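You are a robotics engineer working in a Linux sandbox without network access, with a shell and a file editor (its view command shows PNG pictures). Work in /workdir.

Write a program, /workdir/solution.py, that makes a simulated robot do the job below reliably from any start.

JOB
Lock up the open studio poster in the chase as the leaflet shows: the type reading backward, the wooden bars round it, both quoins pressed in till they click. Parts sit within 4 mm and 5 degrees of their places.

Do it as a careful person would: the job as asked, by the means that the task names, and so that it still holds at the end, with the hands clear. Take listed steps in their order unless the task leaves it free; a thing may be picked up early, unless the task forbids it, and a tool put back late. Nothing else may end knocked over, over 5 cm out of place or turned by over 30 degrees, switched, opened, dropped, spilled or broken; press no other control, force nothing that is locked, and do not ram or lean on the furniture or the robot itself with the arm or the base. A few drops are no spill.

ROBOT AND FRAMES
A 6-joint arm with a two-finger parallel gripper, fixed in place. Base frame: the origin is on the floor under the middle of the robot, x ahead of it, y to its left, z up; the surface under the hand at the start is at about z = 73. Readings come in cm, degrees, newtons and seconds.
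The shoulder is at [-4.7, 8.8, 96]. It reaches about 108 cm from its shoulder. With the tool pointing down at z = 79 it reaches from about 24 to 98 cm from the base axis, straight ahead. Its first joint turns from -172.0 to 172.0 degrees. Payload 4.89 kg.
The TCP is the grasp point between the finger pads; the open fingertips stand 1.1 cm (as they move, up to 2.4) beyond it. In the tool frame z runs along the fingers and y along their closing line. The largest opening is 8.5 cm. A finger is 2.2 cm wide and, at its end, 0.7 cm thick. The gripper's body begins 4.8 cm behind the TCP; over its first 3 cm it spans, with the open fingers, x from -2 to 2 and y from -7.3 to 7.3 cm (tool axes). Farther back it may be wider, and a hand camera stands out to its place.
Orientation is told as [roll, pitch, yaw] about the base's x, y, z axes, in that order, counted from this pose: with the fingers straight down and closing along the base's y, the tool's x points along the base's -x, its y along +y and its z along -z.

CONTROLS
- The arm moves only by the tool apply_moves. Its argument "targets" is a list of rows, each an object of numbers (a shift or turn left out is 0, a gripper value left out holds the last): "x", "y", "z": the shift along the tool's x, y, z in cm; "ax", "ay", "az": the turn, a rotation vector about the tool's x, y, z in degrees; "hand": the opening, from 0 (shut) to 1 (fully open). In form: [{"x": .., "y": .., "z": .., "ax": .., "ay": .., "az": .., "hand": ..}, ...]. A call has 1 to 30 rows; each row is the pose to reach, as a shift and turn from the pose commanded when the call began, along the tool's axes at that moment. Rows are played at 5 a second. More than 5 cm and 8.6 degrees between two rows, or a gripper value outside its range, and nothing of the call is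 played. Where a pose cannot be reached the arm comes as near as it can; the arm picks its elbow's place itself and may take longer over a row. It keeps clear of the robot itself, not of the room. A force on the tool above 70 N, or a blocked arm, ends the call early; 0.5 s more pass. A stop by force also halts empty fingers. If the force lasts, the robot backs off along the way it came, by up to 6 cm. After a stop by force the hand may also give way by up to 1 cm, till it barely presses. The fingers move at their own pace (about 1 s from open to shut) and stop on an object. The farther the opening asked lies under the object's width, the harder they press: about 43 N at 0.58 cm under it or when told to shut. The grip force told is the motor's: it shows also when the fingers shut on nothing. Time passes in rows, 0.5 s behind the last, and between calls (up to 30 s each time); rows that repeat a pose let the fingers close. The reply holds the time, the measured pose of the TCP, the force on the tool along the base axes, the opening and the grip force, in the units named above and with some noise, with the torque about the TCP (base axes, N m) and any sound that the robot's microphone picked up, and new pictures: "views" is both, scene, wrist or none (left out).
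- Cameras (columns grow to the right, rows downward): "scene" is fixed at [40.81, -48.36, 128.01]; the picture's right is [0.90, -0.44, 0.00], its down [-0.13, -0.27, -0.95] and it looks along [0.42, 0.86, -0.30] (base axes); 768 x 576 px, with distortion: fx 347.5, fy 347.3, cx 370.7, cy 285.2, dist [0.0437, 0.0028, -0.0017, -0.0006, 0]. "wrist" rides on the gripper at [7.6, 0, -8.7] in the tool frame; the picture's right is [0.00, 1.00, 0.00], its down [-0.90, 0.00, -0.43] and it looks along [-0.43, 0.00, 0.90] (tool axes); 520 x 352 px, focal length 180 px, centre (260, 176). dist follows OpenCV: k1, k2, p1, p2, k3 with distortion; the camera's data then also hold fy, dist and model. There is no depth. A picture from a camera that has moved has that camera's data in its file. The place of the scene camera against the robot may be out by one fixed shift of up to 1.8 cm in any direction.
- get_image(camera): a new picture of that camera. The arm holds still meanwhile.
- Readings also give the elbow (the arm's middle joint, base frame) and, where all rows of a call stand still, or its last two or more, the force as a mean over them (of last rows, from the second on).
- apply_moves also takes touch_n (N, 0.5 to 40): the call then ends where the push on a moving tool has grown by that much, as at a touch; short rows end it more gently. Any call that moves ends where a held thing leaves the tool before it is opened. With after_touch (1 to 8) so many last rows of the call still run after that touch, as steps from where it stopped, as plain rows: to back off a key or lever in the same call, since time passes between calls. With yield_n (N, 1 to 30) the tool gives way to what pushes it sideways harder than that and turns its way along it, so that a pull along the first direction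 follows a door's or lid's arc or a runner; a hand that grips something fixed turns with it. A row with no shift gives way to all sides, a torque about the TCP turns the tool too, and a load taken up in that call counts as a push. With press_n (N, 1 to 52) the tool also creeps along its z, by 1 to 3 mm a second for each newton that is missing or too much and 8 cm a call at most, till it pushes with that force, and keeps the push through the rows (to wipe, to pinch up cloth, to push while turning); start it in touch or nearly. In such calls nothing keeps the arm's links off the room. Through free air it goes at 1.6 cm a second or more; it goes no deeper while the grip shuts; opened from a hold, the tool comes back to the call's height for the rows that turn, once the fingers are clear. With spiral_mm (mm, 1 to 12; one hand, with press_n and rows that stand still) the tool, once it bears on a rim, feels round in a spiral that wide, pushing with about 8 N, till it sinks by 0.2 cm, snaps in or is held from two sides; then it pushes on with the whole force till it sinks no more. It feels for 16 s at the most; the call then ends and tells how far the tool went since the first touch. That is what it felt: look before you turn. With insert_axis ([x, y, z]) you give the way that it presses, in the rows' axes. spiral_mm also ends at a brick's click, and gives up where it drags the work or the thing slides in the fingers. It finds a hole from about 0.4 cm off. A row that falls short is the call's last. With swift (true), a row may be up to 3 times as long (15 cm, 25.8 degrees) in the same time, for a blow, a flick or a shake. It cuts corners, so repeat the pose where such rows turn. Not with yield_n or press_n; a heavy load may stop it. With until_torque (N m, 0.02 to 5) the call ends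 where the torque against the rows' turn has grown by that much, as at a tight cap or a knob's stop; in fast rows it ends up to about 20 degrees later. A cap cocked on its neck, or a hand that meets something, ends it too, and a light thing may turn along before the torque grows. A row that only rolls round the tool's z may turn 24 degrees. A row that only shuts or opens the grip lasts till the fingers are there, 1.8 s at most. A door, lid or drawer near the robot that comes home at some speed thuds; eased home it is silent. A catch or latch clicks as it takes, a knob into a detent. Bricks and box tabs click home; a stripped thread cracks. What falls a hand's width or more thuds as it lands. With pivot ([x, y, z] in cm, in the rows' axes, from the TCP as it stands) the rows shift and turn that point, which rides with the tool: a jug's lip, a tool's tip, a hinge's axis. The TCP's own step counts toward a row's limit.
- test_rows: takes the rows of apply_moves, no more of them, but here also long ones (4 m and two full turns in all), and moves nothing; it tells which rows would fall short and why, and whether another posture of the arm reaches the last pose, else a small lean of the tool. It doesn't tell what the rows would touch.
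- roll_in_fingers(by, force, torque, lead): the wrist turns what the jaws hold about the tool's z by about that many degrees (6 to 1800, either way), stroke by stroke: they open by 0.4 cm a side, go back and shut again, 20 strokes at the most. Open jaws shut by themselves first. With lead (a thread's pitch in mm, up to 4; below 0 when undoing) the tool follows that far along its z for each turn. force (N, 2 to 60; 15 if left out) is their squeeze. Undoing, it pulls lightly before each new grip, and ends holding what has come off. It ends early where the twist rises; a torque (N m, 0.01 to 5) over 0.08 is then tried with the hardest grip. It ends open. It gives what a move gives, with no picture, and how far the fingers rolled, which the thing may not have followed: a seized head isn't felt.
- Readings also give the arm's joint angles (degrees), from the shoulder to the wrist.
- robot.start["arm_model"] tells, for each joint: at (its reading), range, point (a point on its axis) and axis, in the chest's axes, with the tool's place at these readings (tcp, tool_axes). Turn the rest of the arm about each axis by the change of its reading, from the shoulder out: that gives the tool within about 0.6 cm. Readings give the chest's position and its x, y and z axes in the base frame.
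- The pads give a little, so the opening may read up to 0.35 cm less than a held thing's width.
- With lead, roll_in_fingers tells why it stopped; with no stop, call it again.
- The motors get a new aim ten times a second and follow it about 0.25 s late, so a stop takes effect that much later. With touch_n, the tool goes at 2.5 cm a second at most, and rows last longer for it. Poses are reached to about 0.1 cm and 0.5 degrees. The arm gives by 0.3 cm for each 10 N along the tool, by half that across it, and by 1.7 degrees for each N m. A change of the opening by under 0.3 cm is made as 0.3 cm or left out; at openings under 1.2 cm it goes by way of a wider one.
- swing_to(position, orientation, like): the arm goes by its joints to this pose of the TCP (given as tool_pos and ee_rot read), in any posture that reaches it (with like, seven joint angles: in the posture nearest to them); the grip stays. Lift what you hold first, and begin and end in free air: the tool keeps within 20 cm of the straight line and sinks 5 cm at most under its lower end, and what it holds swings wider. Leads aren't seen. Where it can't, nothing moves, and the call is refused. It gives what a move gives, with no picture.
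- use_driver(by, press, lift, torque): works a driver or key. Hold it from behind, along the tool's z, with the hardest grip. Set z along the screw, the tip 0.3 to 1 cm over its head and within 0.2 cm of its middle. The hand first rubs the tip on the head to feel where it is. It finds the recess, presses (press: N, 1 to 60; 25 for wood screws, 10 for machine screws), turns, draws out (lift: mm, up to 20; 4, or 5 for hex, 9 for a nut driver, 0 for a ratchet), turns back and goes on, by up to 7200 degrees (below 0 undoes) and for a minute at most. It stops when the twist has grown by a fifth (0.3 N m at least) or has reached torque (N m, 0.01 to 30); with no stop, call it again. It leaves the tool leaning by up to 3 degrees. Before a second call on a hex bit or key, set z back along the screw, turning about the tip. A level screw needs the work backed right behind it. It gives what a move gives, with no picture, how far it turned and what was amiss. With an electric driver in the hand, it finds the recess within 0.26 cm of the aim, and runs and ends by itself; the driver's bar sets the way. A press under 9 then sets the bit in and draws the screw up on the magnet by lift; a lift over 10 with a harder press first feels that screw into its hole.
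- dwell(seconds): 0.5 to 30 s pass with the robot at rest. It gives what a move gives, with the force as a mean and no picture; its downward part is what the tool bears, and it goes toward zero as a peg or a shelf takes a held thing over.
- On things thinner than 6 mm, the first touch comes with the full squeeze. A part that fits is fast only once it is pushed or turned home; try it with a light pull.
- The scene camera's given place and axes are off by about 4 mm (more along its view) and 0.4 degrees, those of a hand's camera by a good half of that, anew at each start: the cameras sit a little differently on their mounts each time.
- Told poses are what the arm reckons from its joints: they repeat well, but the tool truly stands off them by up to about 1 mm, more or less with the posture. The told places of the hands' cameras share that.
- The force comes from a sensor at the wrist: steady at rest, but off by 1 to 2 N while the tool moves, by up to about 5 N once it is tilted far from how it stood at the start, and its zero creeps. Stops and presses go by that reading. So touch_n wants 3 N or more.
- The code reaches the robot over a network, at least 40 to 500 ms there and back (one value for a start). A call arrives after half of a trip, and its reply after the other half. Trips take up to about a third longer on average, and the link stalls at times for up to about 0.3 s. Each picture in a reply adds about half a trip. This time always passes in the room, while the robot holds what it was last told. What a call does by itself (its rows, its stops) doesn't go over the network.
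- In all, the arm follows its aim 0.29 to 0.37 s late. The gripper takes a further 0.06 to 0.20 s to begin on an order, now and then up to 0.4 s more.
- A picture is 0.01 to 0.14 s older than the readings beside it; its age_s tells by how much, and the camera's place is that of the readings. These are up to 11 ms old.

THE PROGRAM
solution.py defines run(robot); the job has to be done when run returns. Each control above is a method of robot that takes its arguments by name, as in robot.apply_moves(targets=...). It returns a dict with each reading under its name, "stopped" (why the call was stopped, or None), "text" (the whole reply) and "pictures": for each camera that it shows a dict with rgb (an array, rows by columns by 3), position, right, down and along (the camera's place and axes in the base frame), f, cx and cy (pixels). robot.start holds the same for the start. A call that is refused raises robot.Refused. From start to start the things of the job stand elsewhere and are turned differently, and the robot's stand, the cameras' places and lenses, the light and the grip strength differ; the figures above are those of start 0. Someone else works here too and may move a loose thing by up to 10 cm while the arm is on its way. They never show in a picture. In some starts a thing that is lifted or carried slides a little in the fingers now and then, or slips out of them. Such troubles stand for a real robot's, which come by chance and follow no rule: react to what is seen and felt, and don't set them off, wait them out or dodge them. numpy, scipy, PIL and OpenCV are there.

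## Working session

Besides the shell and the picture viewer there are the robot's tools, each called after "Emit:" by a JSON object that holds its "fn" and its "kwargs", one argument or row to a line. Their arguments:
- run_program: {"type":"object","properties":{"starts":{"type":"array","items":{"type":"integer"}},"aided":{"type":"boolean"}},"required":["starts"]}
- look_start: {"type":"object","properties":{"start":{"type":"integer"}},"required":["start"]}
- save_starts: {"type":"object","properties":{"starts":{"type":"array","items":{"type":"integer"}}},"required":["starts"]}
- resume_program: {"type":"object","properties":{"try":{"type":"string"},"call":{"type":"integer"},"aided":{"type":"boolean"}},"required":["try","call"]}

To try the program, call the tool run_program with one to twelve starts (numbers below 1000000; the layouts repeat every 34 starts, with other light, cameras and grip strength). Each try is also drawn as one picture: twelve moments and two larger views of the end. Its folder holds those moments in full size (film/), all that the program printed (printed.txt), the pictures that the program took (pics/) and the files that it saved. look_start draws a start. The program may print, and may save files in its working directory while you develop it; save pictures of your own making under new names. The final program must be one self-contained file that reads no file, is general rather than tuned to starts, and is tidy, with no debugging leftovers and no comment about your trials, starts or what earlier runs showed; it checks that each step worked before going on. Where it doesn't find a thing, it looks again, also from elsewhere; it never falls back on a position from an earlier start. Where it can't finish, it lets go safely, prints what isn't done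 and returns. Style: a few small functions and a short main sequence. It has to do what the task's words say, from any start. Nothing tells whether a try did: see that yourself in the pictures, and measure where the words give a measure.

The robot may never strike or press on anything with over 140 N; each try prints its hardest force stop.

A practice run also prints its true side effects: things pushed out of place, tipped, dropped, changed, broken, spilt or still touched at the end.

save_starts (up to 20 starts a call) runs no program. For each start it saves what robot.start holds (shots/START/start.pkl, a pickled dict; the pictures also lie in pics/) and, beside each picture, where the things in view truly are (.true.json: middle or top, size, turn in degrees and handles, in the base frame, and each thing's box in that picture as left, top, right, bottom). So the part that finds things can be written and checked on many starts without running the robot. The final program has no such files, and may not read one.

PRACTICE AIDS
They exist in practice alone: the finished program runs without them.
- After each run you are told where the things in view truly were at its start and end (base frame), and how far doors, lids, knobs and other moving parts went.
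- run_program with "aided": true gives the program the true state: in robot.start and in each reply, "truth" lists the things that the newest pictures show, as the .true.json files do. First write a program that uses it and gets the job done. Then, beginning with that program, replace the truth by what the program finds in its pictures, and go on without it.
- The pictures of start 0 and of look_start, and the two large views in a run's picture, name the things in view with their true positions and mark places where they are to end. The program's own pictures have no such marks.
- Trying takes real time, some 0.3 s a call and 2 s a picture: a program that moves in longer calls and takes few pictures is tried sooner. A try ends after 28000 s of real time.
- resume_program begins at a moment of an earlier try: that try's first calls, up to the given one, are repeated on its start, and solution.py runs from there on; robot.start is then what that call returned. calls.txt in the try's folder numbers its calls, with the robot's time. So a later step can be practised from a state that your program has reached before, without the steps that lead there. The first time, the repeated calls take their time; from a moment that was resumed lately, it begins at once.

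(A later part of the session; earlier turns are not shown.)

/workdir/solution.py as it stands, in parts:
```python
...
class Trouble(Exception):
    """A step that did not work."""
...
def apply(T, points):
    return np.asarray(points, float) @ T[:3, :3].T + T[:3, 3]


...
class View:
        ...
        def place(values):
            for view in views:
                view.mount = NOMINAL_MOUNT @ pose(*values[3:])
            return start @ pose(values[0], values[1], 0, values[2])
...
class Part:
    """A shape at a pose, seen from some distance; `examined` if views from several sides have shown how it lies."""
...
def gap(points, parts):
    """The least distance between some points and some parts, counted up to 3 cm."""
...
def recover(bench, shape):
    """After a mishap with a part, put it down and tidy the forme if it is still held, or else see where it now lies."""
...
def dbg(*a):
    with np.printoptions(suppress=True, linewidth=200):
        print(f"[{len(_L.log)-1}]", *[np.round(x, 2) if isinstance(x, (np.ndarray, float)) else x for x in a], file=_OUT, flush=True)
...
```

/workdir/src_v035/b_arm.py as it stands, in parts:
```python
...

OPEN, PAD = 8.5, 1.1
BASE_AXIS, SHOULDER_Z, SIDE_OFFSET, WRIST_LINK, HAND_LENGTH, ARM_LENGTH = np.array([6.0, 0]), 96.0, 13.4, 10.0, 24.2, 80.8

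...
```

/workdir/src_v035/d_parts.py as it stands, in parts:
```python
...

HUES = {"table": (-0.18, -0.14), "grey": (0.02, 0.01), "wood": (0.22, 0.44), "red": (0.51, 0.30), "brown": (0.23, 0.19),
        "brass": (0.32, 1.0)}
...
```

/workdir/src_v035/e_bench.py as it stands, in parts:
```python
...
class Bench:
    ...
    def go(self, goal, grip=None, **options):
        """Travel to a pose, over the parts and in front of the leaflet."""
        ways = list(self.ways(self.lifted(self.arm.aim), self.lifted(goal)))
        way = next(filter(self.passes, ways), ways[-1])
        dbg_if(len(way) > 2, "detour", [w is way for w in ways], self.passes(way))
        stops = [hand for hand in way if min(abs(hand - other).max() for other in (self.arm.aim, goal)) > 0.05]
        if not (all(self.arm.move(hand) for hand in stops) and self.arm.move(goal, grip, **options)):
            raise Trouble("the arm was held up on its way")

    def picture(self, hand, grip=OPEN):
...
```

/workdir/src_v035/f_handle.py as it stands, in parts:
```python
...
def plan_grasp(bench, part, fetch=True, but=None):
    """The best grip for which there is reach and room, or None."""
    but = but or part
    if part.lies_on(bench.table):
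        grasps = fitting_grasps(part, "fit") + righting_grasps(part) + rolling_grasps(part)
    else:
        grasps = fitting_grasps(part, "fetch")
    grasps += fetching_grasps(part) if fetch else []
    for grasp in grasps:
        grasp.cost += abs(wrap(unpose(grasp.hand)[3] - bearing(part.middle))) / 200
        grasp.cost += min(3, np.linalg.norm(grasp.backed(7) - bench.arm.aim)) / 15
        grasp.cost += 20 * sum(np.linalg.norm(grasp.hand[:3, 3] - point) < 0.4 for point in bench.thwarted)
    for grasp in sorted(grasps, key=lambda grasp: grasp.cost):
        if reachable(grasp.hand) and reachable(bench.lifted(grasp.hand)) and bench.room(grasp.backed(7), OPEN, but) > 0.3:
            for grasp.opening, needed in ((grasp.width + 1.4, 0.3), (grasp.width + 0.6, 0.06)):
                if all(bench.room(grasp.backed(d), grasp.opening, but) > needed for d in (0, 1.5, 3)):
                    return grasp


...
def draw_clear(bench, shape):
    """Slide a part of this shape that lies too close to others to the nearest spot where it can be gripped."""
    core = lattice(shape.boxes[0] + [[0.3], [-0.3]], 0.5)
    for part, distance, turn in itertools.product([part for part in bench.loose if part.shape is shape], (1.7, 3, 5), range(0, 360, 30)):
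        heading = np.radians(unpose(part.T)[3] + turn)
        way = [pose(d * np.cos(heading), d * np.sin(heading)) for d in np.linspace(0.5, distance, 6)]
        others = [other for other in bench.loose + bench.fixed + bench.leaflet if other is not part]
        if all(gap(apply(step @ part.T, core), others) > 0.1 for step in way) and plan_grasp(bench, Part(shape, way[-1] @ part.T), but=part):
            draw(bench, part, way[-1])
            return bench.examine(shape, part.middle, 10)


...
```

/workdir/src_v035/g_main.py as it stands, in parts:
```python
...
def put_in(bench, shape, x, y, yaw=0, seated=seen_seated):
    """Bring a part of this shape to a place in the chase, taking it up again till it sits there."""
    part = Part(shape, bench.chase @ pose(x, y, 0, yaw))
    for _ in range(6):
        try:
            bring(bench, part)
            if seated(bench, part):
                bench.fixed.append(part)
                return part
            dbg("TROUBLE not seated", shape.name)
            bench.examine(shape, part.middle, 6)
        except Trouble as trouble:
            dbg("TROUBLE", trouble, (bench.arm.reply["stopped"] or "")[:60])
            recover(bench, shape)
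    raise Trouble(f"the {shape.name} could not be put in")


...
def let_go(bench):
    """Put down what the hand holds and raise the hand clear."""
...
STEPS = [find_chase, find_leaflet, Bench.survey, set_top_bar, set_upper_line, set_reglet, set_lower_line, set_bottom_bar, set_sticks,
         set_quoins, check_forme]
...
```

```bash
cd /workdir; python - <<'E'
def sub(f,a,b):
    s=open(f).read(); assert s.count(a)==1,(f,a,s.count(a)); open(f,'w').write(s.replace(a,b))
sub('src/g_main.py','''        except Trouble as trouble:
            let_go(bench)
            print(f"Stopped: {trouble}. Not done:", ", ".join(left.__name__.replace("_", " ") for left in STEPS[STEPS.index(step):]))
            return
''','''        except Exception as trouble:
            print(f"Stopped: {trouble}. Not done:", ", ".join(left.__name__.replace("_", " ") for left in STEPS[STEPS.index(step):]))
            let_go(bench)
            return
''')
sub('src/f_handle.py','''        if all(gap(apply(step @ part.T, core), others) > 0.1 for step in way) and plan_grasp(bench, Part(shape, way[-1] @ part.T), but=part):
''','''        clear = all(gap(apply(step @ part.T, core), others) > 0.1 for step in way)
        if clear and plan_grasp(bench, Part(shape, way[-1] @ part.T), but=part):
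''')
sub('src/f_handle.py','''    """The best grip for which there is reach and room, or None."""''','''    """The best grip for which there is reach and room, or None. `but` is the known part that this one stands for."""''')
E
./final.sh; awk 'length>140 {print FILENAME":"NR": "$0}' solution.py; python - <<'E'
import ast,re,collections
src=open('/workdir/solution.py').read(); t=ast.parse(src)
words=collections.Counter(re.findall(r'[A-Za-z_]\w*',src))
for n in ast.walk(t):
    if isinstance(n,(ast.FunctionDef,ast.ClassDef)) and words[n.name]<2: print('unused def',n.name)
for n in t.body:
    if isinstance(n,ast.Assign):
        for x in ast.walk(n.targets[0]):
            if isinstance(x,ast.Name) and words[x.id]<2: print('unused const',x.id)
for f in ast.walk(t):
    if isinstance(f,ast.FunctionDef):
        st={x.id for x in ast.walk(f) if isinstance(x,ast.Name) and isinstance(x.ctx,ast.Store)}|{a.arg for a in f.args.args}|{h.name for h in ast.walk(f) if isinstance(h,ast.ExceptHandler) and h.name}
        ld={x.id for x in ast.walk(f) if isinstance(x,ast.Name) and isinstance(x.ctx,ast.Load)}
        if st-ld-{'_'}: print('unused local',f.name,st-ld-{'_'})
print('longest',sorted(((f.end_lineno-f.lineno+1,f.name) for f in ast.walk(t) if isinstance(f,ast.FunctionDef)),reverse=True)[:5])
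E
grep -n "#" solution.py | cut -c1-130; grep -n "open(\|print(\|pickle\|import " solution.py | cut -c1-120
```

```text
1446 solution.py
solution.py:554:     likely = (cv2.blur(plan["table"], (41, 41)) > 0.15) & (cv2.blur(own, (17, 17) if shape.letter else (5, 5)) > (0.1 if shape.letter else 0.7))
unused def run
unused local put_in {'trouble'}
longest [(23, 'find_edges'), (20, 'set_aside'), (20, 'fit_edges'), (20, 'fit_chase'), (20, 'approach')]
21:# ---------------------------------------------------------------- geometry
57:# ---------------------------------------------------------------- the parts
156:# ---------------------------------------------------------------- the arm
244:# ---------------------------------------------------------------- pictures
358:# ---------------------------------------------------------------- finding the chase
378:        plan[::2, ::2] += 0.05  # a blank area must not match
439:# ---------------------------------------------------------------- finding the parts
619:# ---------------------------------------------------------------- finding a part that may lie anyhow
739:# ---------------------------------------------------------------- the bench
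912:# ---------------------------------------------------------------- taking and putting down
1261:# ---------------------------------------------------------------- the job
8:import functools
9:import itertools
11:import cv2
12:import numpy as np
13:from scipy.optimize import least_squares
14:from scipy.spatial.transform import Rotation
1443:            print(f"Stopped: {trouble}. Not done:", ", ".join(left.__name__.replace("_", " ") for left in STEPS[STE
1446:    print("The forme is locked up.")
```

```bash
cd /workdir; python - <<'E'
def sub(f,a,b):
    s=open(f).read(); assert s.count(a)==1,(f,a,s.count(a)); open(f,'w').write(s.replace(a,b))
F='src/g_main.py'
sub(F,'''            dbg("TROUBLE not seated", shape.name)
''','''            dbg("TROUBLE not seated", shape.name)
            print(f"Trying again: the {shape.name} does not sit in its place.")
''')
sub(F,'''            recover(bench, shape)
    raise''','''            print(f"Trying again: {trouble}.")
            recover(bench, shape)
    raise''')
sub('src/e_bench.py','''            raise Trouble("the arm was held up on its way")
''','''            raise Trouble(f"the {self.held.shape.name} left the fingers" if self.held and "left the tool" in str(self.arm.reply["stopped"])
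                          else "the arm was held up on its way")
''')
sub('src/d_parts.py','''    likely = (cv2.blur(plan["table"], (41, 41)) > 0.15) & (cv2.blur(own, (17, 17) if shape.letter else (5, 5)) > (0.1 if shape.letter else 0.7))
''','''    coloured = cv2.blur(own, (17, 17)) > 0.1 if shape.letter else cv2.blur(own, (5, 5)) > 0.7
    likely = coloured & (cv2.blur(plan["table"], (41, 41)) > 0.15)
''')
E
./final.sh; awk 'length>140 {print FILENAME":"NR": "$0}' solution.py; sed -n '/^# -* the job/,$p' solution.py | sed -n '1,12p;40,80p;172,200p'; rm -rf src_final; cp -r src src_final; cp solution.py dev/final_solution.py; md5sum solution.py
```

```text
1450 solution.py
# ---------------------------------------------------------------- the job

LINE, SHIFT, PLAY, LEAD = 20.8, 0.2, 0.12, 0.18
TOP_BAR_Y, UPPER_Y, REGLET_Y, LOWER_Y, BOTTOM_BAR_Y = HALF_Y - np.array([1.0, 4.5, 7.6, 10.7, 14.2])
PUSH_UP = (0, BOTTOM_BAR_Y - 1 + 0.15, 90, OPEN)


def sighting(view, part):
    """A part as a picture shows it near its place, and the share of its outline that was found there."""
    seen = Part(part.shape, part.T)
    share = fit_lying([view], seen, wanted=part.shape.signs < 0 if part.shape.letter else True)
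    return seen, share


def bring(bench, part):
    """Lay a part in its place. One that lies there already is left, and one that lies close by without room for a grip is drawn there."""
    near = next((other for other in bench.loose if other.shape is part.shape and other.is_at(part.T, 4, 20)), None)
    if near and near.is_at(part.T, 0.35):
        bench.loose.remove(near)
    elif near and not plan_grasp(bench, near):
        motion = pose(*part.middle[:2], 0, wrap(unpose(inv(near.T) @ part.T)[3], 180)) @ pose(*-near.middle[:2])
        if draw(bench, near, motion) > part.corners[:, 2].max() + 0.25:
            raise Trouble(f"the {part.shape.name} does not lie flat")
    else:
        take(bench, part.shape)
        return lay(bench, part.T)
    bench.go(bench.lifted(fitting_grasps(part, "fit")[0].hand), OPEN)


def put_in(bench, shape, x, y, yaw=0, seated=seen_seated):
    """Bring a part of this shape to a place in the chase, taking it up again till it sits there."""
    part = Part(shape, bench.chase @ pose(x, y, 0, yaw))
    for _ in range(6):
        try:
            bring(bench, part)
            if seated(bench, part):
                bench.fixed.append(part)
                return part
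            print(f"Trying again: the {shape.name} does not sit in its place.")
            bench.examine(shape, part.middle, 6)
        except Trouble as trouble:
            print(f"Trying again: {trouble}.")
            recover(bench, shape)
    raise Trouble(f"the {shape.name} could not be put in")


def type_in_place(bench):
    """Look whether every block that is set stands where it should, from a second side if need be."""
    doubtful = [part for part in bench.fixed if part.shape.letter]
    for view in bench.pictures((apply(bench.chase, [0, -1.5, 0]), 20, unpose(bench.chase)[3] + turn) for turn in (90, 20, 160)):
        for part in list(doubtful):
            seen, share = sighting(view, part)
            if share > 0.4 and seen.is_at(part.T, 0.35):
    arm.move(raised(arm.aim, 6))


STEPS = [find_chase, find_leaflet, Bench.survey, set_top_bar, set_upper_line, set_reglet, set_lower_line, set_bottom_bar, set_sticks,
         set_quoins, check_forme]


def run(robot):
    bench = Bench(robot)
    for step in STEPS:
        try:
            step(bench)
        except Exception as trouble:
            print(f"Stopped: {trouble}. Not done:", ", ".join(left.__name__.replace("_", " ") for left in STEPS[STEPS.index(step):]))
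            let_go(bench)
            return
    print("The forme is locked up.")
55f37df973e11c4af204651a1e7f800f  solution.py
```

```bash
cd /workdir; python - <<'E'
def sub(f,a,b):
    s=open(f).read(); assert s.count(a)==1,(f,a,s.count(a)); open(f,'w').write(s.replace(a,b))
sub('src/g_main.py','''LINE, SHIFT, PLAY, LEAD = 20.8, 0.2, 0.12, 0.18
''','''LINE = 20.8  # length of a line of type
SHIFT = 0.2  # the forme is built this far to the right, which leaves room for the first side stick
PLAY, LEAD = 0.12, 0.18  # gaps left beside and ahead of a part as it is laid, closed up afterwards
''')
sub('src/a_models.py','''OPEN, PAD = 8.5, 1.1
''','''OPEN, PAD = 8.5, 1.1  # largest opening, half a finger's width
''') if 'OPEN, PAD' in open('src/a_models.py').read() else sub('src/b_arm.py','''OPEN, PAD = 8.5, 1.1
''','''OPEN, PAD = 8.5, 1.1  # largest opening, half a finger's width
''')
sub('src/d_parts.py','''HUES = {''','''# log ratios red/green and green/blue, against the white of the chase's bed
HUES = {''')
E
./final.sh; rm -rf src_final; cp -r src src_final; cp solution.py dev/final_solution.py; md5sum solution.py
```

```text
1453 solution.py
12fd515f250c21198476d1e84e3d5bb7  solution.py
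```

Emit:
{"fn": "run_program", "kwargs": {
  "starts": [20,21,22,23,24,25,26,27,28,29,30,31]
}}

```text
start 20: the program ran to its end; ended at 974 s after 444 calls; force stops 0; side effects: none; picture: runs/036_start20/film.png
truly, at the start (base frame, cm): long furniture bar middle [82.5, 40.7, 73.8], turned 37.0 degrees; star type block middle [20.6, 69.4, 74.2], turned -132.0 degrees; letter o type block middle [42.6, 48.2, 74.2], turned 61.0 degrees; letter p type block middle [65.5, 75.0, 74.2], turned -110.0 degrees; letter e type block middle [29.5, 87.3, 74.2], turned 64.0 degrees; letter n type block middle [49.4, 76.9, 74.2], turned 110.0 degrees; star type block middle [32.4, 60.8, 74.2], turned 102.0 degrees; thin reglet middle [93.4, 40.1, 73.8], turned -143.0 degrees; letter s type block middle [45.0, 60.4, 74.2], turned -146.0 degrees; letter t type block middle [54.7, 33.5, 74.2], turned 2.0 degrees; letter u type block middle [43.1, 86.0, 74.2], turned -92.0 degrees; letter d type block middle [47.3, 67.7, 74.2], turned -143.0 degrees; letter i type block middle [40.4, 58.1, 74.2], turned -137.0 degrees; letter o type block middle [33.5, 74.1, 74.2], turned 18.0 degrees; long furniture bar middle [88.1, 7.1, 73.8], turned 145.0 degrees; side stick middle [100.9, 34.1, 73.8], turned 68.0 degrees
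truly, at the end (base frame, cm): long furniture bar middle [59.9, 45.2, 74.4], turned -45.0 degrees; star type block middle [73.1, 45.7, 74.8], turned 135.0 degrees; letter o type block middle [70.5, 48.3, 74.8], turned -45.0 degrees; letter p type block middle [67.9, 50.9, 74.8], turned -45.0 degrees; letter e type block middle [65.8, 53.0, 74.8], turned -45.0 degrees; letter n type block middle [63.2, 55.6, 74.8], turned -45.0 degrees; star type block middle [60.5, 58.3, 74.8], turned -45.0 degrees; thin reglet middle [64.6, 49.9, 74.4], turned 135.0 degrees; letter s type block middle [68.5, 41.5, 74.8], turned 135.0 degrees; letter t type block middle [66.1, 44.0, 74.8], turned -45.0 degrees; letter u type block middle [63.5, 46.6, 74.8], turned -45.0 degrees; letter d type block middle [60.7, 49.3, 74.8], turned -45.0 degrees; letter i type block middle [58.6, 51.4, 74.8], turned 135.0 degrees; letter o type block middle [56.5, 53.5, 74.8], turned -45.0 degrees; long furniture bar middle [69.2, 54.5, 74.4], turned 135.0 degrees; side stick middle [71.9, 41.2, 74.4], turned -135.0 degrees
Trying again: the letter O left the fingers.
Trying again: the letter U left the fingers.
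Trying again: the quoin left the fingers.
The forme is locked up.

start 21: the program ran to its end; ended at 837 s after 348 calls; force stops 0; side effects: none; picture: runs/036_start21/film.png
truly, at the start (base frame, cm): long furniture bar middle [72.8, 40.1, 73.8], turned 42.0 degrees; star type block middle [29.5, 84.6, 74.2], turned 39.0 degrees; letter o type block middle [12.0, 63.6, 74.2], turned -106.0 degrees; letter p type block middle [34.7, 69.3, 74.2], turned -110.0 degrees; letter e type block middle [72.0, 56.5, 74.2], turned -177.0 degrees; letter n type block middle [48.1, 77.2, 74.2], turned 37.0 degrees; star type block middle [20.4, 54.5, 74.2], turned 169.0 degrees; thin reglet middle [73.7, 35.5, 73.8], turned 44.0 degrees; letter s type block middle [27.5, 47.8, 74.2], turned 120.0 degrees; letter t type block middle [17.8, 71.2, 74.2], turned -26.0 degrees; letter u type block middle [37.6, 56.2, 74.2], turned 100.0 degrees; letter d type block middle [43.8, 67.5, 74.2], turned 145.0 degrees; letter i type block middle [63.1, 65.2, 74.2], turned -160.0 degrees; letter o type block middle [14.5, 78.9, 74.2], turned 56.0 degrees; long furniture bar middle [75.8, 26.3, 73.8], turned 42.0 degrees; side stick middle [88.5, 25.6, 73.8], turned 68.0 degrees
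truly, at the end (base frame, cm): long furniture bar middle [49.3, 41.7, 74.4], turned -45.0 degrees; star type block middle [62.5, 42.2, 74.8], turned -45.0 degrees; letter o type block middle [59.9, 44.8, 74.8], turned 135.0 degrees; letter p type block middle [57.3, 47.4, 74.8], turned -45.0 degrees; letter e type block middle [55.2, 49.5, 74.8], turned -45.0 degrees; letter n type block middle [52.6, 52.1, 74.8], turned -45.0 degrees; star type block middle [49.9, 54.8, 74.8], turned 135.0 degrees; thin reglet middle [54.0, 46.3, 74.4], turned -45.0 degrees; letter s type block middle [57.9, 38.0, 74.8], turned -45.0 degrees; letter t type block middle [55.4, 40.5, 74.8], turned -45.0 degrees; letter u type block middle [52.8, 43.1, 74.8], turned -45.0 degrees; letter d type block middle [50.1, 45.8, 74.8], turned -45.0 degrees; letter i type block middle [48.0, 47.9, 74.8], turned 135.0 degrees; letter o type block middle [45.9, 50.0, 74.8], turned -45.0 degrees; long furniture bar middle [58.6, 51.0, 74.4], turned -45.0 degrees; side stick middle [45.4, 53.6, 74.4], turned 45.0 degrees
The forme is locked up.

start 22: the program ran to its end; ended at 1011 s after 439 calls; force stops 0; side effects: none; picture: runs/036_start22/film.png
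truly, at the start (base frame, cm): long furniture bar middle [86.0, 34.1, 73.8], turned 49.0 degrees; star type block middle [40.2, 67.6, 74.2], turned 132.0 degrees; letter o type block middle [37.3, 45.9, 74.2], turned -101.0 degrees; letter p type block middle [25.2, 76.0, 74.2], turned 59.0 degrees; letter e type block middle [50.2, 55.9, 74.2], turned 160.0 degrees; letter n type block middle [74.0, 57.4, 74.2], turned 179.0 degrees; star type block middle [34.6, 58.0, 74.2], turned -2.0 degrees; thin reglet middle [79.9, 12.9, 73.8], turned 47.0 degrees; letter s type block middle [63.6, 67.5, 74.2], turned -38.0 degrees; letter t type block middle [49.2, 76.5, 74.2], turned -4.0 degrees; letter u type block middle [51.7, 32.1, 74.2], turned -85.0 degrees; letter d type block middle [24.7, 63.3, 74.2], turned 140.0 degrees; letter i type block middle [32.1, 70.5, 74.2], turned -173.0 degrees; letter o type block middle [29.4, 81.8, 74.2], turned 70.0 degrees; long furniture bar middle [77.7, 16.5, 73.8], turned 43.0 degrees; side stick middle [106.7, 16.8, 73.8], turned 25.0 degrees
truly, at the end (base frame, cm): long furniture bar middle [59.9, 38.1, 74.4], turned -45.0 degrees; star type block middle [73.0, 38.7, 74.8], turned -45.0 degrees; letter o type block middle [70.5, 41.3, 74.8], turned 135.0 degrees; letter p type block middle [67.9, 43.9, 74.8], turned -45.0 degrees; letter e type block middle [65.7, 46.0, 74.8], turned -45.0 degrees; letter n type block middle [63.1, 48.6, 74.8], turned 135.0 degrees; star type block middle [60.4, 51.3, 74.8], turned -45.0 degrees; thin reglet middle [64.5, 42.8, 74.4], turned -45.0 degrees; letter s type block middle [68.5, 34.5, 74.8], turned -45.0 degrees; letter t type block middle [66.0, 36.9, 74.8], turned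 -45.0 degrees; letter u type block middle [63.4, 39.6, 74.8], turned -45.0 degrees; letter d type block middle [60.7, 42.3, 74.8], turned -45.0 degrees; letter i type block middle [58.6, 44.4, 74.8], turned 135.0 degrees; letter o type block middle [56.5, 46.5, 74.8], turned -45.0 degrees; long furniture bar middle [69.2, 47.5, 74.4], turned -45.0 degrees; side stick middle [71.9, 34.2, 74.4], turned 45.0 degrees
Trying again: the letter D has shifted in the fingers.
The forme is locked up.

start 23: the program ran to its end; ended at 822 s after 359 calls; force stops 0; side effects: none; picture: runs/036_start23/film.png
truly, at the start (base frame, cm): long furniture bar middle [72.7, 23.2, 73.8], turned 43.0 degrees; star type block middle [65.3, 49.2, 74.2], turned -61.0 degrees; letter o type block middle [33.7, 38.9, 74.2], turned -105.0 degrees; letter p type block middle [15.2, 55.1, 74.2], turned -146.0 degrees; letter e type block middle [35.5, 70.1, 74.2], turned 81.0 degrees; letter n type block middle [46.4, 69.9, 74.2], turned 63.0 degrees; star type block middle [8.7, 62.9, 74.2], turned 127.0 degrees; thin reglet middle [80.8, 25.8, 73.8], turned 42.0 degrees; letter s type block middle [71.8, 45.3, 74.2], turned -137.0 degrees; letter t type block middle [24.5, 51.2, 74.2], turned -92.0 degrees; letter u type block middle [58.6, 58.0, 74.2], turned 27.0 degrees; letter d type block middle [39.7, 50.1, 74.2], turned -19.0 degrees; letter i type block middle [40.3, 27.7, 74.2], turned -98.0 degrees; letter o type block middle [49.1, 59.0, 74.2], turned 138.0 degrees; long furniture bar middle [79.0, 14.7, 73.8], turned 39.0 degrees; side stick middle [90.7, 17.4, 73.8], turned 45.0 degrees
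truly, at the end (base frame, cm): long furniture bar middle [52.8, 31.1, 74.4], turned -45.0 degrees; star type block middle [53.4, 44.2, 74.8], turned 135.0 degrees; letter o type block middle [63.4, 34.2, 74.8], turned 135.0 degrees; letter p type block middle [60.8, 36.8, 74.8], turned -45.0 degrees; letter e type block middle [58.7, 38.9, 74.8], turned -45.0 degrees; letter n type block middle [56.1, 41.5, 74.8], turned -45.0 degrees; star type block middle [66.0, 31.6, 74.8], turned -45.0 degrees; thin reglet middle [57.5, 35.7, 74.4], turned -45.0 degrees; letter s type block middle [61.5, 27.4, 74.8], turned 135.0 degrees; letter t type block middle [59.0, 29.9, 74.8], turned -45.0 degrees; letter u type block middle [56.4, 32.5, 74.8], turned -45.0 degrees; letter d type block middle [53.6, 35.2, 74.8], turned -45.0 degrees; letter i type block middle [51.5, 37.3, 74.8], turned 135.0 degrees; letter o type block middle [49.4, 39.4, 74.8], turned 135.0 degrees; long furniture bar middle [62.1, 40.4, 74.4], turned -45.0 degrees; side stick middle [48.9, 43.0, 74.4], turned 45.0 degrees
The forme is locked up.

start 24: the program ran to its end; ended at 922 s after 360 calls; force stops 0; side effects: none; picture: runs/036_start24/film.png
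truly, at the start (base frame, cm): long furniture bar middle [65.1, 24.3, 73.8], turned 44.0 degrees; star type block middle [16.0, 58.1, 74.2], turned -102.0 degrees; letter o type block middle [46.8, 58.0, 74.2], turned -24.0 degrees; letter p type block middle [9.7, 66.3, 74.2], turned 12.0 degrees; letter e type block middle [54.2, 24.4, 74.2], turned 174.0 degrees; letter n type block middle [65.4, 61.3, 74.2], turned -75.0 degrees; star type block middle [48.2, 71.1, 74.2], turned 45.0 degrees; thin reglet middle [74.9, 23.6, 73.8], turned 43.0 degrees; letter s type block middle [41.5, 33.6, 74.2], turned 47.0 degrees; letter t type block middle [14.9, 72.9, 74.2], turned -6.0 degrees; letter u type block middle [24.7, 62.0, 74.2], turned -161.0 degrees; letter d type block middle [34.8, 75.4, 74.2], turned 124.0 degrees; letter i type block middle [31.9, 46.5, 74.2], turned 18.0 degrees; letter o type block middle [31.9, 55.5, 74.2], turned -140.0 degrees; long furniture bar middle [85.7, 26.8, 73.8], turned 41.0 degrees; side stick middle [88.2, 20.0, 73.8], turned -137.0 degrees
truly, at the end (base frame, cm): long furniture bar middle [52.8, 38.1, 74.4], turned -45.0 degrees; star type block middle [66.0, 38.7, 74.8], turned 135.0 degrees; letter o type block middle [63.4, 41.2, 74.8], turned -45.0 degrees; letter p type block middle [60.8, 43.8, 74.8], turned -45.0 degrees; letter e type block middle [58.7, 46.0, 74.8], turned -45.0 degrees; letter n type block middle [56.1, 48.6, 74.8], turned 135.0 degrees; star type block middle [53.4, 51.3, 74.8], turned -45.0 degrees; thin reglet middle [57.5, 42.8, 74.4], turned -45.0 degrees; letter s type block middle [61.5, 34.4, 74.8], turned -45.0 degrees; letter t type block middle [59.0, 36.9, 74.8], turned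 -45.0 degrees; letter u type block middle [56.4, 39.5, 74.8], turned -45.0 degrees; letter d type block middle [53.6, 42.3, 74.8], turned -45.0 degrees; letter i type block middle [51.6, 44.3, 74.8], turned -45.0 degrees; letter o type block middle [49.4, 46.5, 74.8], turned 135.0 degrees; long furniture bar middle [62.2, 47.5, 74.4], turned -45.0 degrees; side stick middle [48.9, 50.1, 74.4], turned -135.0 degrees
The forme is locked up.

start 25: the program ran to its end; ended at 880 s after 400 calls; force stops 0; side effects: none; picture: runs/036_start25/film.png
truly, at the start (base frame, cm): long furniture bar middle [68.1, 20.7, 73.8], turned 39.0 degrees; star type block middle [39.6, 37.3, 74.2], turned -149.0 degrees; letter o type block middle [28.1, 51.6, 74.2], turned -144.0 degrees; letter p type block middle [29.3, 71.1, 74.2], turned 73.0 degrees; letter e type block middle [40.1, 61.9, 74.2], turned 65.0 degrees; letter n type block middle [51.9, 64.4, 74.2], turned -152.0 degrees; star type block middle [22.5, 67.7, 74.2], turned 161.0 degrees; thin reglet middle [77.2, 21.6, 73.8], turned 41.0 degrees; letter s type block middle [38.0, 45.7, 74.2], turned 135.0 degrees; letter t type block middle [49.7, 86.2, 74.2], turned 25.0 degrees; letter u type block middle [69.8, 50.3, 74.2], turned 103.0 degrees; letter d type block middle [40.5, 70.8, 74.2], turned 37.0 degrees; letter i type block middle [44.2, 31.0, 74.2], turned -126.0 degrees; letter o type block middle [41.8, 53.7, 74.2], turned 132.0 degrees; long furniture bar middle [100.1, 16.8, 73.8], turned 36.0 degrees; side stick middle [86.4, 21.7, 73.8], turned -148.0 degrees
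truly, at the end (base frame, cm): long furniture bar middle [65.7, 43.9, 74.4], turned -45.0 degrees; star type block middle [56.9, 47.7, 74.8], turned 135.0 degrees; letter o type block middle [53.0, 42.9, 74.8], turned 135.0 degrees; letter p type block middle [64.4, 40.3, 74.8], turned -45.0 degrees; letter e type block middle [62.2, 42.4, 74.8], turned -45.0 degrees; letter n type block middle [59.6, 45.0, 74.8], turned 135.0 degrees; star type block middle [69.5, 35.1, 74.8], turned 135.0 degrees; thin reglet middle [61.0, 39.3, 74.4], turned -45.0 degrees; letter s type block middle [65.0, 30.9, 74.8], turned 135.0 degrees; letter t type block middle [62.5, 33.4, 74.8], turned -45.0 degrees; letter u type block middle [59.9, 36.0, 74.8], turned -45.0 degrees; letter d type block middle [57.1, 38.8, 74.8], turned -45.0 degrees; letter i type block middle [55.1, 40.8, 74.8], turned 135.0 degrees; letter o type block middle [67.0, 37.7, 74.8], turned -45.0 degrees; long furniture bar middle [56.4, 34.6, 74.4], turned -45.0 degrees; side stick middle [52.4, 46.5, 74.4], turned -135.0 degrees
Trying again: the fingers missed the letter I.
The forme is locked up.

start 26: the program ran to its end; ended at 981 s after 421 calls; force stops 0; side effects: none; picture: runs/036_start26/film.png
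truly, at the start (base frame, cm): long furniture bar middle [80.9, 32.5, 73.8], turned -125.0 degrees; star type block middle [40.0, 63.7, 74.2], turned -135.0 degrees; letter o type block middle [28.5, 51.3, 74.2], turned 0.0 degrees; letter p type block middle [25.9, 64.3, 74.2], turned 113.0 degrees; letter e type block middle [54.9, 62.7, 74.2], turned 175.0 degrees; letter n type block middle [37.9, 55.3, 74.2], turned 137.0 degrees; star type block middle [21.3, 73.4, 74.2], turned -17.0 degrees; thin reglet middle [83.6, 26.7, 73.8], turned 45.0 degrees; letter s type block middle [76.5, 53.8, 74.2], turned -5.0 degrees; letter t type block middle [36.3, 45.1, 74.2], turned -89.0 degrees; letter u type block middle [42.4, 40.0, 74.2], turned 39.0 degrees; letter d type block middle [66.4, 60.8, 74.2], turned 94.0 degrees; letter i type block middle [50.5, 35.3, 74.2], turned -156.0 degrees; letter o type block middle [33.2, 81.3, 74.2], turned 141.0 degrees; long furniture bar middle [78.6, 15.5, 73.8], turned 42.0 degrees; side stick middle [103.6, 30.6, 73.8], turned 52.0 degrees
truly, at the end (base frame, cm): long furniture bar middle [59.9, 38.1, 74.4], turned 135.0 degrees; star type block middle [60.4, 51.3, 74.8], turned 135.0 degrees; letter o type block middle [70.5, 41.2, 74.8], turned -45.0 degrees; letter p type block middle [67.9, 43.9, 74.8], turned -45.0 degrees; letter e type block middle [65.8, 46.0, 74.8], turned -45.0 degrees; letter n type block middle [63.1, 48.6, 74.8], turned -45.0 degrees; star type block middle [73.0, 38.7, 74.8], turned -45.0 degrees; thin reglet middle [64.5, 42.8, 74.4], turned -45.0 degrees; letter s type block middle [68.5, 34.5, 74.8], turned -45.0 degrees; letter t type block middle [66.0, 36.9, 74.8], turned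 -45.0 degrees; letter u type block middle [63.4, 39.6, 74.8], turned -45.0 degrees; letter d type block middle [60.7, 42.3, 74.8], turned -45.0 degrees; letter i type block middle [58.6, 44.4, 74.8], turned 135.0 degrees; letter o type block middle [56.5, 46.5, 74.8], turned -45.0 degrees; long furniture bar middle [69.2, 47.5, 74.4], turned -45.0 degrees; side stick middle [72.0, 34.1, 74.4], turned -135.0 degrees
Trying again: the fingers met something on their way to the furniture bar.
The forme is locked up.

start 27: the program ran to its end; ended at 788 s after 358 calls; force stops 0; side effects: none; picture: runs/036_start27/film.png
truly, at the start (base frame, cm): long furniture bar middle [59.7, 32.0, 73.8], turned 44.0 degrees; star type block middle [32.0, 76.9, 74.2], turned 105.0 degrees; letter o type block middle [34.0, 35.6, 74.2], turned -5.0 degrees; letter p type block middle [6.0, 65.8, 74.2], turned 91.0 degrees; letter e type block middle [29.4, 42.0, 74.2], turned -53.0 degrees; letter n type block middle [24.4, 47.3, 74.2], turned 46.0 degrees; star type block middle [12.2, 71.5, 74.2], turned -8.0 degrees; thin reglet middle [64.4, 31.4, 73.8], turned 47.0 degrees; letter s type block middle [50.7, 64.5, 74.2], turned 31.0 degrees; letter t type block middle [20.4, 56.3, 74.2], turned 46.0 degrees; letter u type block middle [37.2, 64.6, 74.2], turned -35.0 degrees; letter d type block middle [32.4, 91.3, 74.2], turned 112.0 degrees; letter i type block middle [43.1, 73.9, 74.2], turned -69.0 degrees; letter o type block middle [23.1, 82.2, 74.2], turned 49.0 degrees; long furniture bar middle [66.5, 20.8, 73.8], turned 32.0 degrees; side stick middle [74.1, 43.5, 73.8], turned 149.0 degrees
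truly, at the end (base frame, cm): long furniture bar middle [42.2, 41.6, 74.4], turned -45.0 degrees; star type block middle [42.8, 54.8, 74.8], turned -45.0 degrees; letter o type block middle [52.8, 44.8, 74.8], turned -45.0 degrees; letter p type block middle [50.2, 47.4, 74.8], turned -45.0 degrees; letter e type block middle [48.1, 49.5, 74.8], turned -45.0 degrees; letter n type block middle [45.5, 52.1, 74.8], turned -45.0 degrees; star type block middle [55.4, 42.2, 74.8], turned -45.0 degrees; thin reglet middle [46.9, 46.3, 74.4], turned -45.0 degrees; letter s type block middle [50.8, 38.0, 74.8], turned -45.0 degrees; letter t type block middle [48.3, 40.5, 74.8], turned -45.0 degrees; letter u type block middle [45.7, 43.1, 74.8], turned -45.0 degrees; letter d type block middle [43.0, 45.9, 74.8], turned -45.0 degrees; letter i type block middle [40.9, 47.9, 74.8], turned 135.0 degrees; letter o type block middle [38.8, 50.0, 74.8], turned -45.0 degrees; long furniture bar middle [51.5, 51.0, 74.4], turned -45.0 degrees; side stick middle [38.3, 53.6, 74.4], turned -135.0 degrees
The forme is locked up.

start 28: the program ran to its end; ended at 828 s after 359 calls; force stops 0; side effects: none; picture: runs/036_start28/film.png
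truly, at the start (base frame, cm): long furniture bar middle [52.5, 24.3, 73.8], turned -47.0 degrees; star type block middle [37.3, 81.8, 74.2], turned 65.0 degrees; letter o type block middle [39.0, 46.4, 74.2], turned -43.0 degrees; letter p type block middle [35.6, 54.6, 74.2], turned 120.0 degrees; letter e type block middle [59.7, 65.3, 74.2], turned -20.0 degrees; letter n type block middle [20.9, 75.6, 74.2], turned 78.0 degrees; star type block middle [31.9, 75.1, 74.2], turned -133.0 degrees; thin reglet middle [83.6, 38.8, 73.8], turned -22.0 degrees; letter s type block middle [41.5, 58.6, 74.2], turned -49.0 degrees; letter t type block middle [31.5, 43.2, 74.2], turned -13.0 degrees; letter u type block middle [18.6, 67.5, 74.2], turned -149.0 degrees; letter d type block middle [46.5, 67.2, 74.2], turned -95.0 degrees; letter i type block middle [54.7, 59.3, 74.2], turned -28.0 degrees; letter o type block middle [26.3, 57.5, 74.2], turned -162.0 degrees; long furniture bar middle [86.1, 21.3, 73.8], turned 46.0 degrees; side stick middle [83.8, 9.2, 73.8], turned 30.0 degrees
truly, at the end (base frame, cm): long furniture bar middle [56.3, 34.6, 74.4], turned -45.0 degrees; star type block middle [69.5, 35.2, 74.8], turned -45.0 degrees; letter o type block middle [67.0, 37.7, 74.8], turned -45.0 degrees; letter p type block middle [64.3, 40.3, 74.8], turned -45.0 degrees; letter e type block middle [62.2, 42.4, 74.8], turned -45.0 degrees; letter n type block middle [59.6, 45.1, 74.8], turned -45.0 degrees; star type block middle [56.9, 47.8, 74.8], turned 135.0 degrees; thin reglet middle [61.0, 39.3, 74.4], turned -45.0 degrees; letter s type block middle [65.0, 30.9, 74.8], turned 135.0 degrees; letter t type block middle [62.5, 33.4, 74.8], turned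 -45.0 degrees; letter u type block middle [59.9, 36.0, 74.8], turned -45.0 degrees; letter d type block middle [57.1, 38.8, 74.8], turned -45.0 degrees; letter i type block middle [55.1, 40.8, 74.8], turned -45.0 degrees; letter o type block middle [52.9, 43.0, 74.8], turned 135.0 degrees; long furniture bar middle [65.7, 43.9, 74.4], turned -45.0 degrees; side stick middle [52.4, 46.6, 74.4], turned 45.0 degrees
The forme is locked up.

start 29: the program ran to its end; ended at 914 s after 405 calls; force stops 0; side effects: none; picture: runs/036_start29/film.png
truly, at the start (base frame, cm): long furniture bar middle [71.5, 30.5, 73.8], turned 38.0 degrees; star type block middle [21.0, 72.4, 74.2], turned -31.0 degrees; letter o type block middle [39.8, 71.6, 74.2], turned -155.0 degrees; letter p type block middle [45.9, 83.2, 74.2], turned -14.0 degrees; letter e type block middle [28.5, 77.5, 74.2], turned -8.0 degrees; letter n type block middle [11.0, 71.3, 74.2], turned -145.0 degrees; star type block middle [24.6, 58.0, 74.2], turned 69.0 degrees; thin reglet middle [83.4, 34.0, 73.8], turned -129.0 degrees; letter s type block middle [40.8, 40.3, 74.2], turned 88.0 degrees; letter t type block middle [33.7, 50.8, 74.2], turned -36.0 degrees; letter u type block middle [41.9, 58.8, 74.2], turned -63.0 degrees; letter d type block middle [66.9, 61.2, 74.2], turned -58.0 degrees; letter i type block middle [56.0, 71.7, 74.2], turned -32.0 degrees; letter o type block middle [30.4, 88.1, 74.2], turned -7.0 degrees; long furniture bar middle [84.0, 27.8, 73.8], turned 42.0 degrees; side stick middle [88.0, 21.6, 73.8], turned 41.0 degrees
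truly, at the end (base frame, cm): long furniture bar middle [56.4, 41.7, 74.4], turned -45.0 degrees; star type block middle [69.5, 42.2, 74.8], turned 135.0 degrees; letter o type block middle [67.0, 44.8, 74.8], turned 135.0 degrees; letter p type block middle [64.3, 47.4, 74.8], turned -45.0 degrees; letter e type block middle [62.2, 49.5, 74.8], turned -45.0 degrees; letter n type block middle [59.6, 52.1, 74.8], turned 135.0 degrees; star type block middle [56.9, 54.8, 74.8], turned -45.0 degrees; thin reglet middle [61.0, 46.4, 74.4], turned 135.0 degrees; letter s type block middle [65.0, 38.0, 74.8], turned -45.0 degrees; letter t type block middle [62.5, 40.5, 74.8], turned -45.0 degrees; letter u type block middle [59.9, 43.1, 74.8], turned -45.0 degrees; letter d type block middle [57.1, 45.8, 74.8], turned -45.0 degrees; letter i type block middle [55.1, 47.9, 74.8], turned -45.0 degrees; letter o type block middle [52.9, 50.0, 74.8], turned 135.0 degrees; long furniture bar middle [65.7, 51.0, 74.4], turned -45.0 degrees; side stick middle [52.4, 53.6, 74.4], turned 45.0 degrees
Trying again: the star did not come up.
Trying again: the letter D did not come up.
Trying again: the quoin left the fingers.
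Trying again: the quoin left the fingers.
The forme is locked up.

start 30: the program ran to its end; ended at 875 s after 384 calls; force stops 0; side effects: none; picture: runs/036_start30/film.png
truly, at the start (base frame, cm): long furniture bar middle [73.9, 45.2, 73.8], turned -41.0 degrees; star type block middle [31.2, 71.5, 74.2], turned -42.0 degrees; letter o type block middle [29.7, 57.7, 74.2], turned -40.0 degrees; letter p type block middle [40.6, 56.5, 74.2], turned -1.0 degrees; letter e type block middle [22.1, 69.5, 74.2], turned 135.0 degrees; letter n type block middle [13.4, 71.0, 74.2], turned -152.0 degrees; star type block middle [18.8, 61.8, 74.2], turned 17.0 degrees; thin reglet middle [67.2, 19.3, 73.8], turned -135.0 degrees; letter s type block middle [44.6, 84.7, 74.2], turned 96.0 degrees; letter t type block middle [27.6, 78.4, 74.2], turned 48.0 degrees; letter u type block middle [28.1, 46.6, 74.2], turned -93.0 degrees; letter d type block middle [62.7, 55.6, 74.2], turned 75.0 degrees; letter i type block middle [41.4, 27.0, 74.2], turned -20.0 degrees; letter o type block middle [20.5, 51.7, 74.2], turned -84.0 degrees; long furniture bar middle [82.9, 25.0, 73.8], turned 39.0 degrees; side stick middle [78.6, 5.4, 73.8], turned -42.0 degrees
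truly, at the end (base frame, cm): long furniture bar middle [49.3, 34.6, 74.4], turned -45.0 degrees; star type block middle [49.9, 47.7, 74.8], turned 135.0 degrees; letter o type block middle [59.9, 37.7, 74.8], turned 135.0 degrees; letter p type block middle [57.3, 40.3, 74.8], turned -45.0 degrees; letter e type block middle [55.2, 42.4, 74.8], turned -45.0 degrees; letter n type block middle [52.5, 45.0, 74.8], turned 135.0 degrees; star type block middle [62.5, 35.1, 74.8], turned -45.0 degrees; thin reglet middle [54.0, 39.3, 74.4], turned 135.0 degrees; letter s type block middle [57.9, 30.9, 74.8], turned 135.0 degrees; letter t type block middle [55.4, 33.4, 74.8], turned -45.0 degrees; letter u type block middle [52.8, 36.0, 74.8], turned -45.0 degrees; letter d type block middle [50.1, 38.8, 74.8], turned -45.0 degrees; letter i type block middle [48.0, 40.8, 74.8], turned -45.0 degrees; letter o type block middle [45.9, 42.9, 74.8], turned 135.0 degrees; long furniture bar middle [58.6, 43.9, 74.4], turned -45.0 degrees; side stick middle [45.4, 46.6, 74.4], turned 45.0 degrees
Trying again: the fingers missed the quoin.
The forme is locked up.

start 31: the program ran to its end; ended at 867 s after 381 calls; force stops 0; side effects: none; picture: runs/036_start31/film.png
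truly, at the start (base frame, cm): long furniture bar middle [68.5, 32.6, 73.8], turned 52.0 degrees; star type block middle [57.4, 65.0, 74.2], turned 64.0 degrees; letter o type block middle [33.6, 59.5, 74.2], turned 45.0 degrees; letter p type block middle [18.6, 79.8, 74.2], turned 95.0 degrees; letter e type block middle [37.4, 76.3, 74.2], turned 72.0 degrees; letter n type block middle [43.7, 85.4, 74.2], turned -179.0 degrees; star type block middle [10.7, 75.8, 74.2], turned -69.0 degrees; thin reglet middle [72.7, 30.6, 73.8], turned 45.0 degrees; letter s type block middle [30.5, 46.5, 74.2], turned 164.0 degrees; letter t type block middle [20.5, 60.1, 74.2], turned 167.0 degrees; letter u type block middle [12.8, 63.3, 74.2], turned -113.0 degrees; letter d type block middle [28.3, 85.3, 74.2], turned 47.0 degrees; letter i type block middle [41.2, 35.7, 74.2], turned -58.0 degrees; letter o type block middle [44.3, 66.7, 74.2], turned 8.0 degrees; long furniture bar middle [73.3, 25.8, 73.8], turned 46.0 degrees; side stick middle [72.7, 15.0, 73.8], turned -131.0 degrees
truly, at the end (base frame, cm): long furniture bar middle [49.3, 41.7, 74.4], turned -45.0 degrees; star type block middle [49.8, 54.8, 74.8], turned -45.0 degrees; letter o type block middle [45.9, 50.0, 74.8], turned -45.0 degrees; letter p type block middle [57.3, 47.4, 74.8], turned -45.0 degrees; letter e type block middle [55.1, 49.5, 74.8], turned -45.0 degrees; letter n type block middle [52.5, 52.1, 74.8], turned -45.0 degrees; star type block middle [62.4, 42.2, 74.8], turned 135.0 degrees; thin reglet middle [53.9, 46.3, 74.4], turned -45.0 degrees; letter s type block middle [57.9, 38.0, 74.8], turned 135.0 degrees; letter t type block middle [55.4, 40.5, 74.8], turned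 -45.0 degrees; letter u type block middle [52.8, 43.1, 74.8], turned -45.0 degrees; letter d type block middle [50.0, 45.9, 74.8], turned -45.0 degrees; letter i type block middle [48.0, 47.9, 74.8], turned -45.0 degrees; letter o type block middle [59.9, 44.8, 74.8], turned -45.0 degrees; long furniture bar middle [58.6, 51.0, 74.4], turned -45.0 degrees; side stick middle [45.3, 53.6, 74.4], turned -135.0 degrees
The forme is locked up.
```

```bash
cd /workdir && md5sum solution.py dev/final_solution.py && wc -l solution.py && ls runs | tail -20 && ls runs/036_start20 && ls runs/036_start20/pics | tail -5
```

```text
12fd515f250c21198476d1e84e3d5bb7  solution.py
12fd515f250c21198476d1e84e3d5bb7  dev/final_solution.py
1453 solution.py
035_start116
035_start117
035_start118
035_start119
035_start120
035_start121
035_start136
035_start137
036_start20
036_start21
036_start22
036_start23
036_start24
036_start25
036_start26
036_start27
036_start28
036_start29
036_start30
036_start31
calls.txt
film
film.png
pics
printed.txt
solution.py
482_wrist.png
487_wrist.json
487_wrist.png
499_wrist.json
499_wrist.png
```

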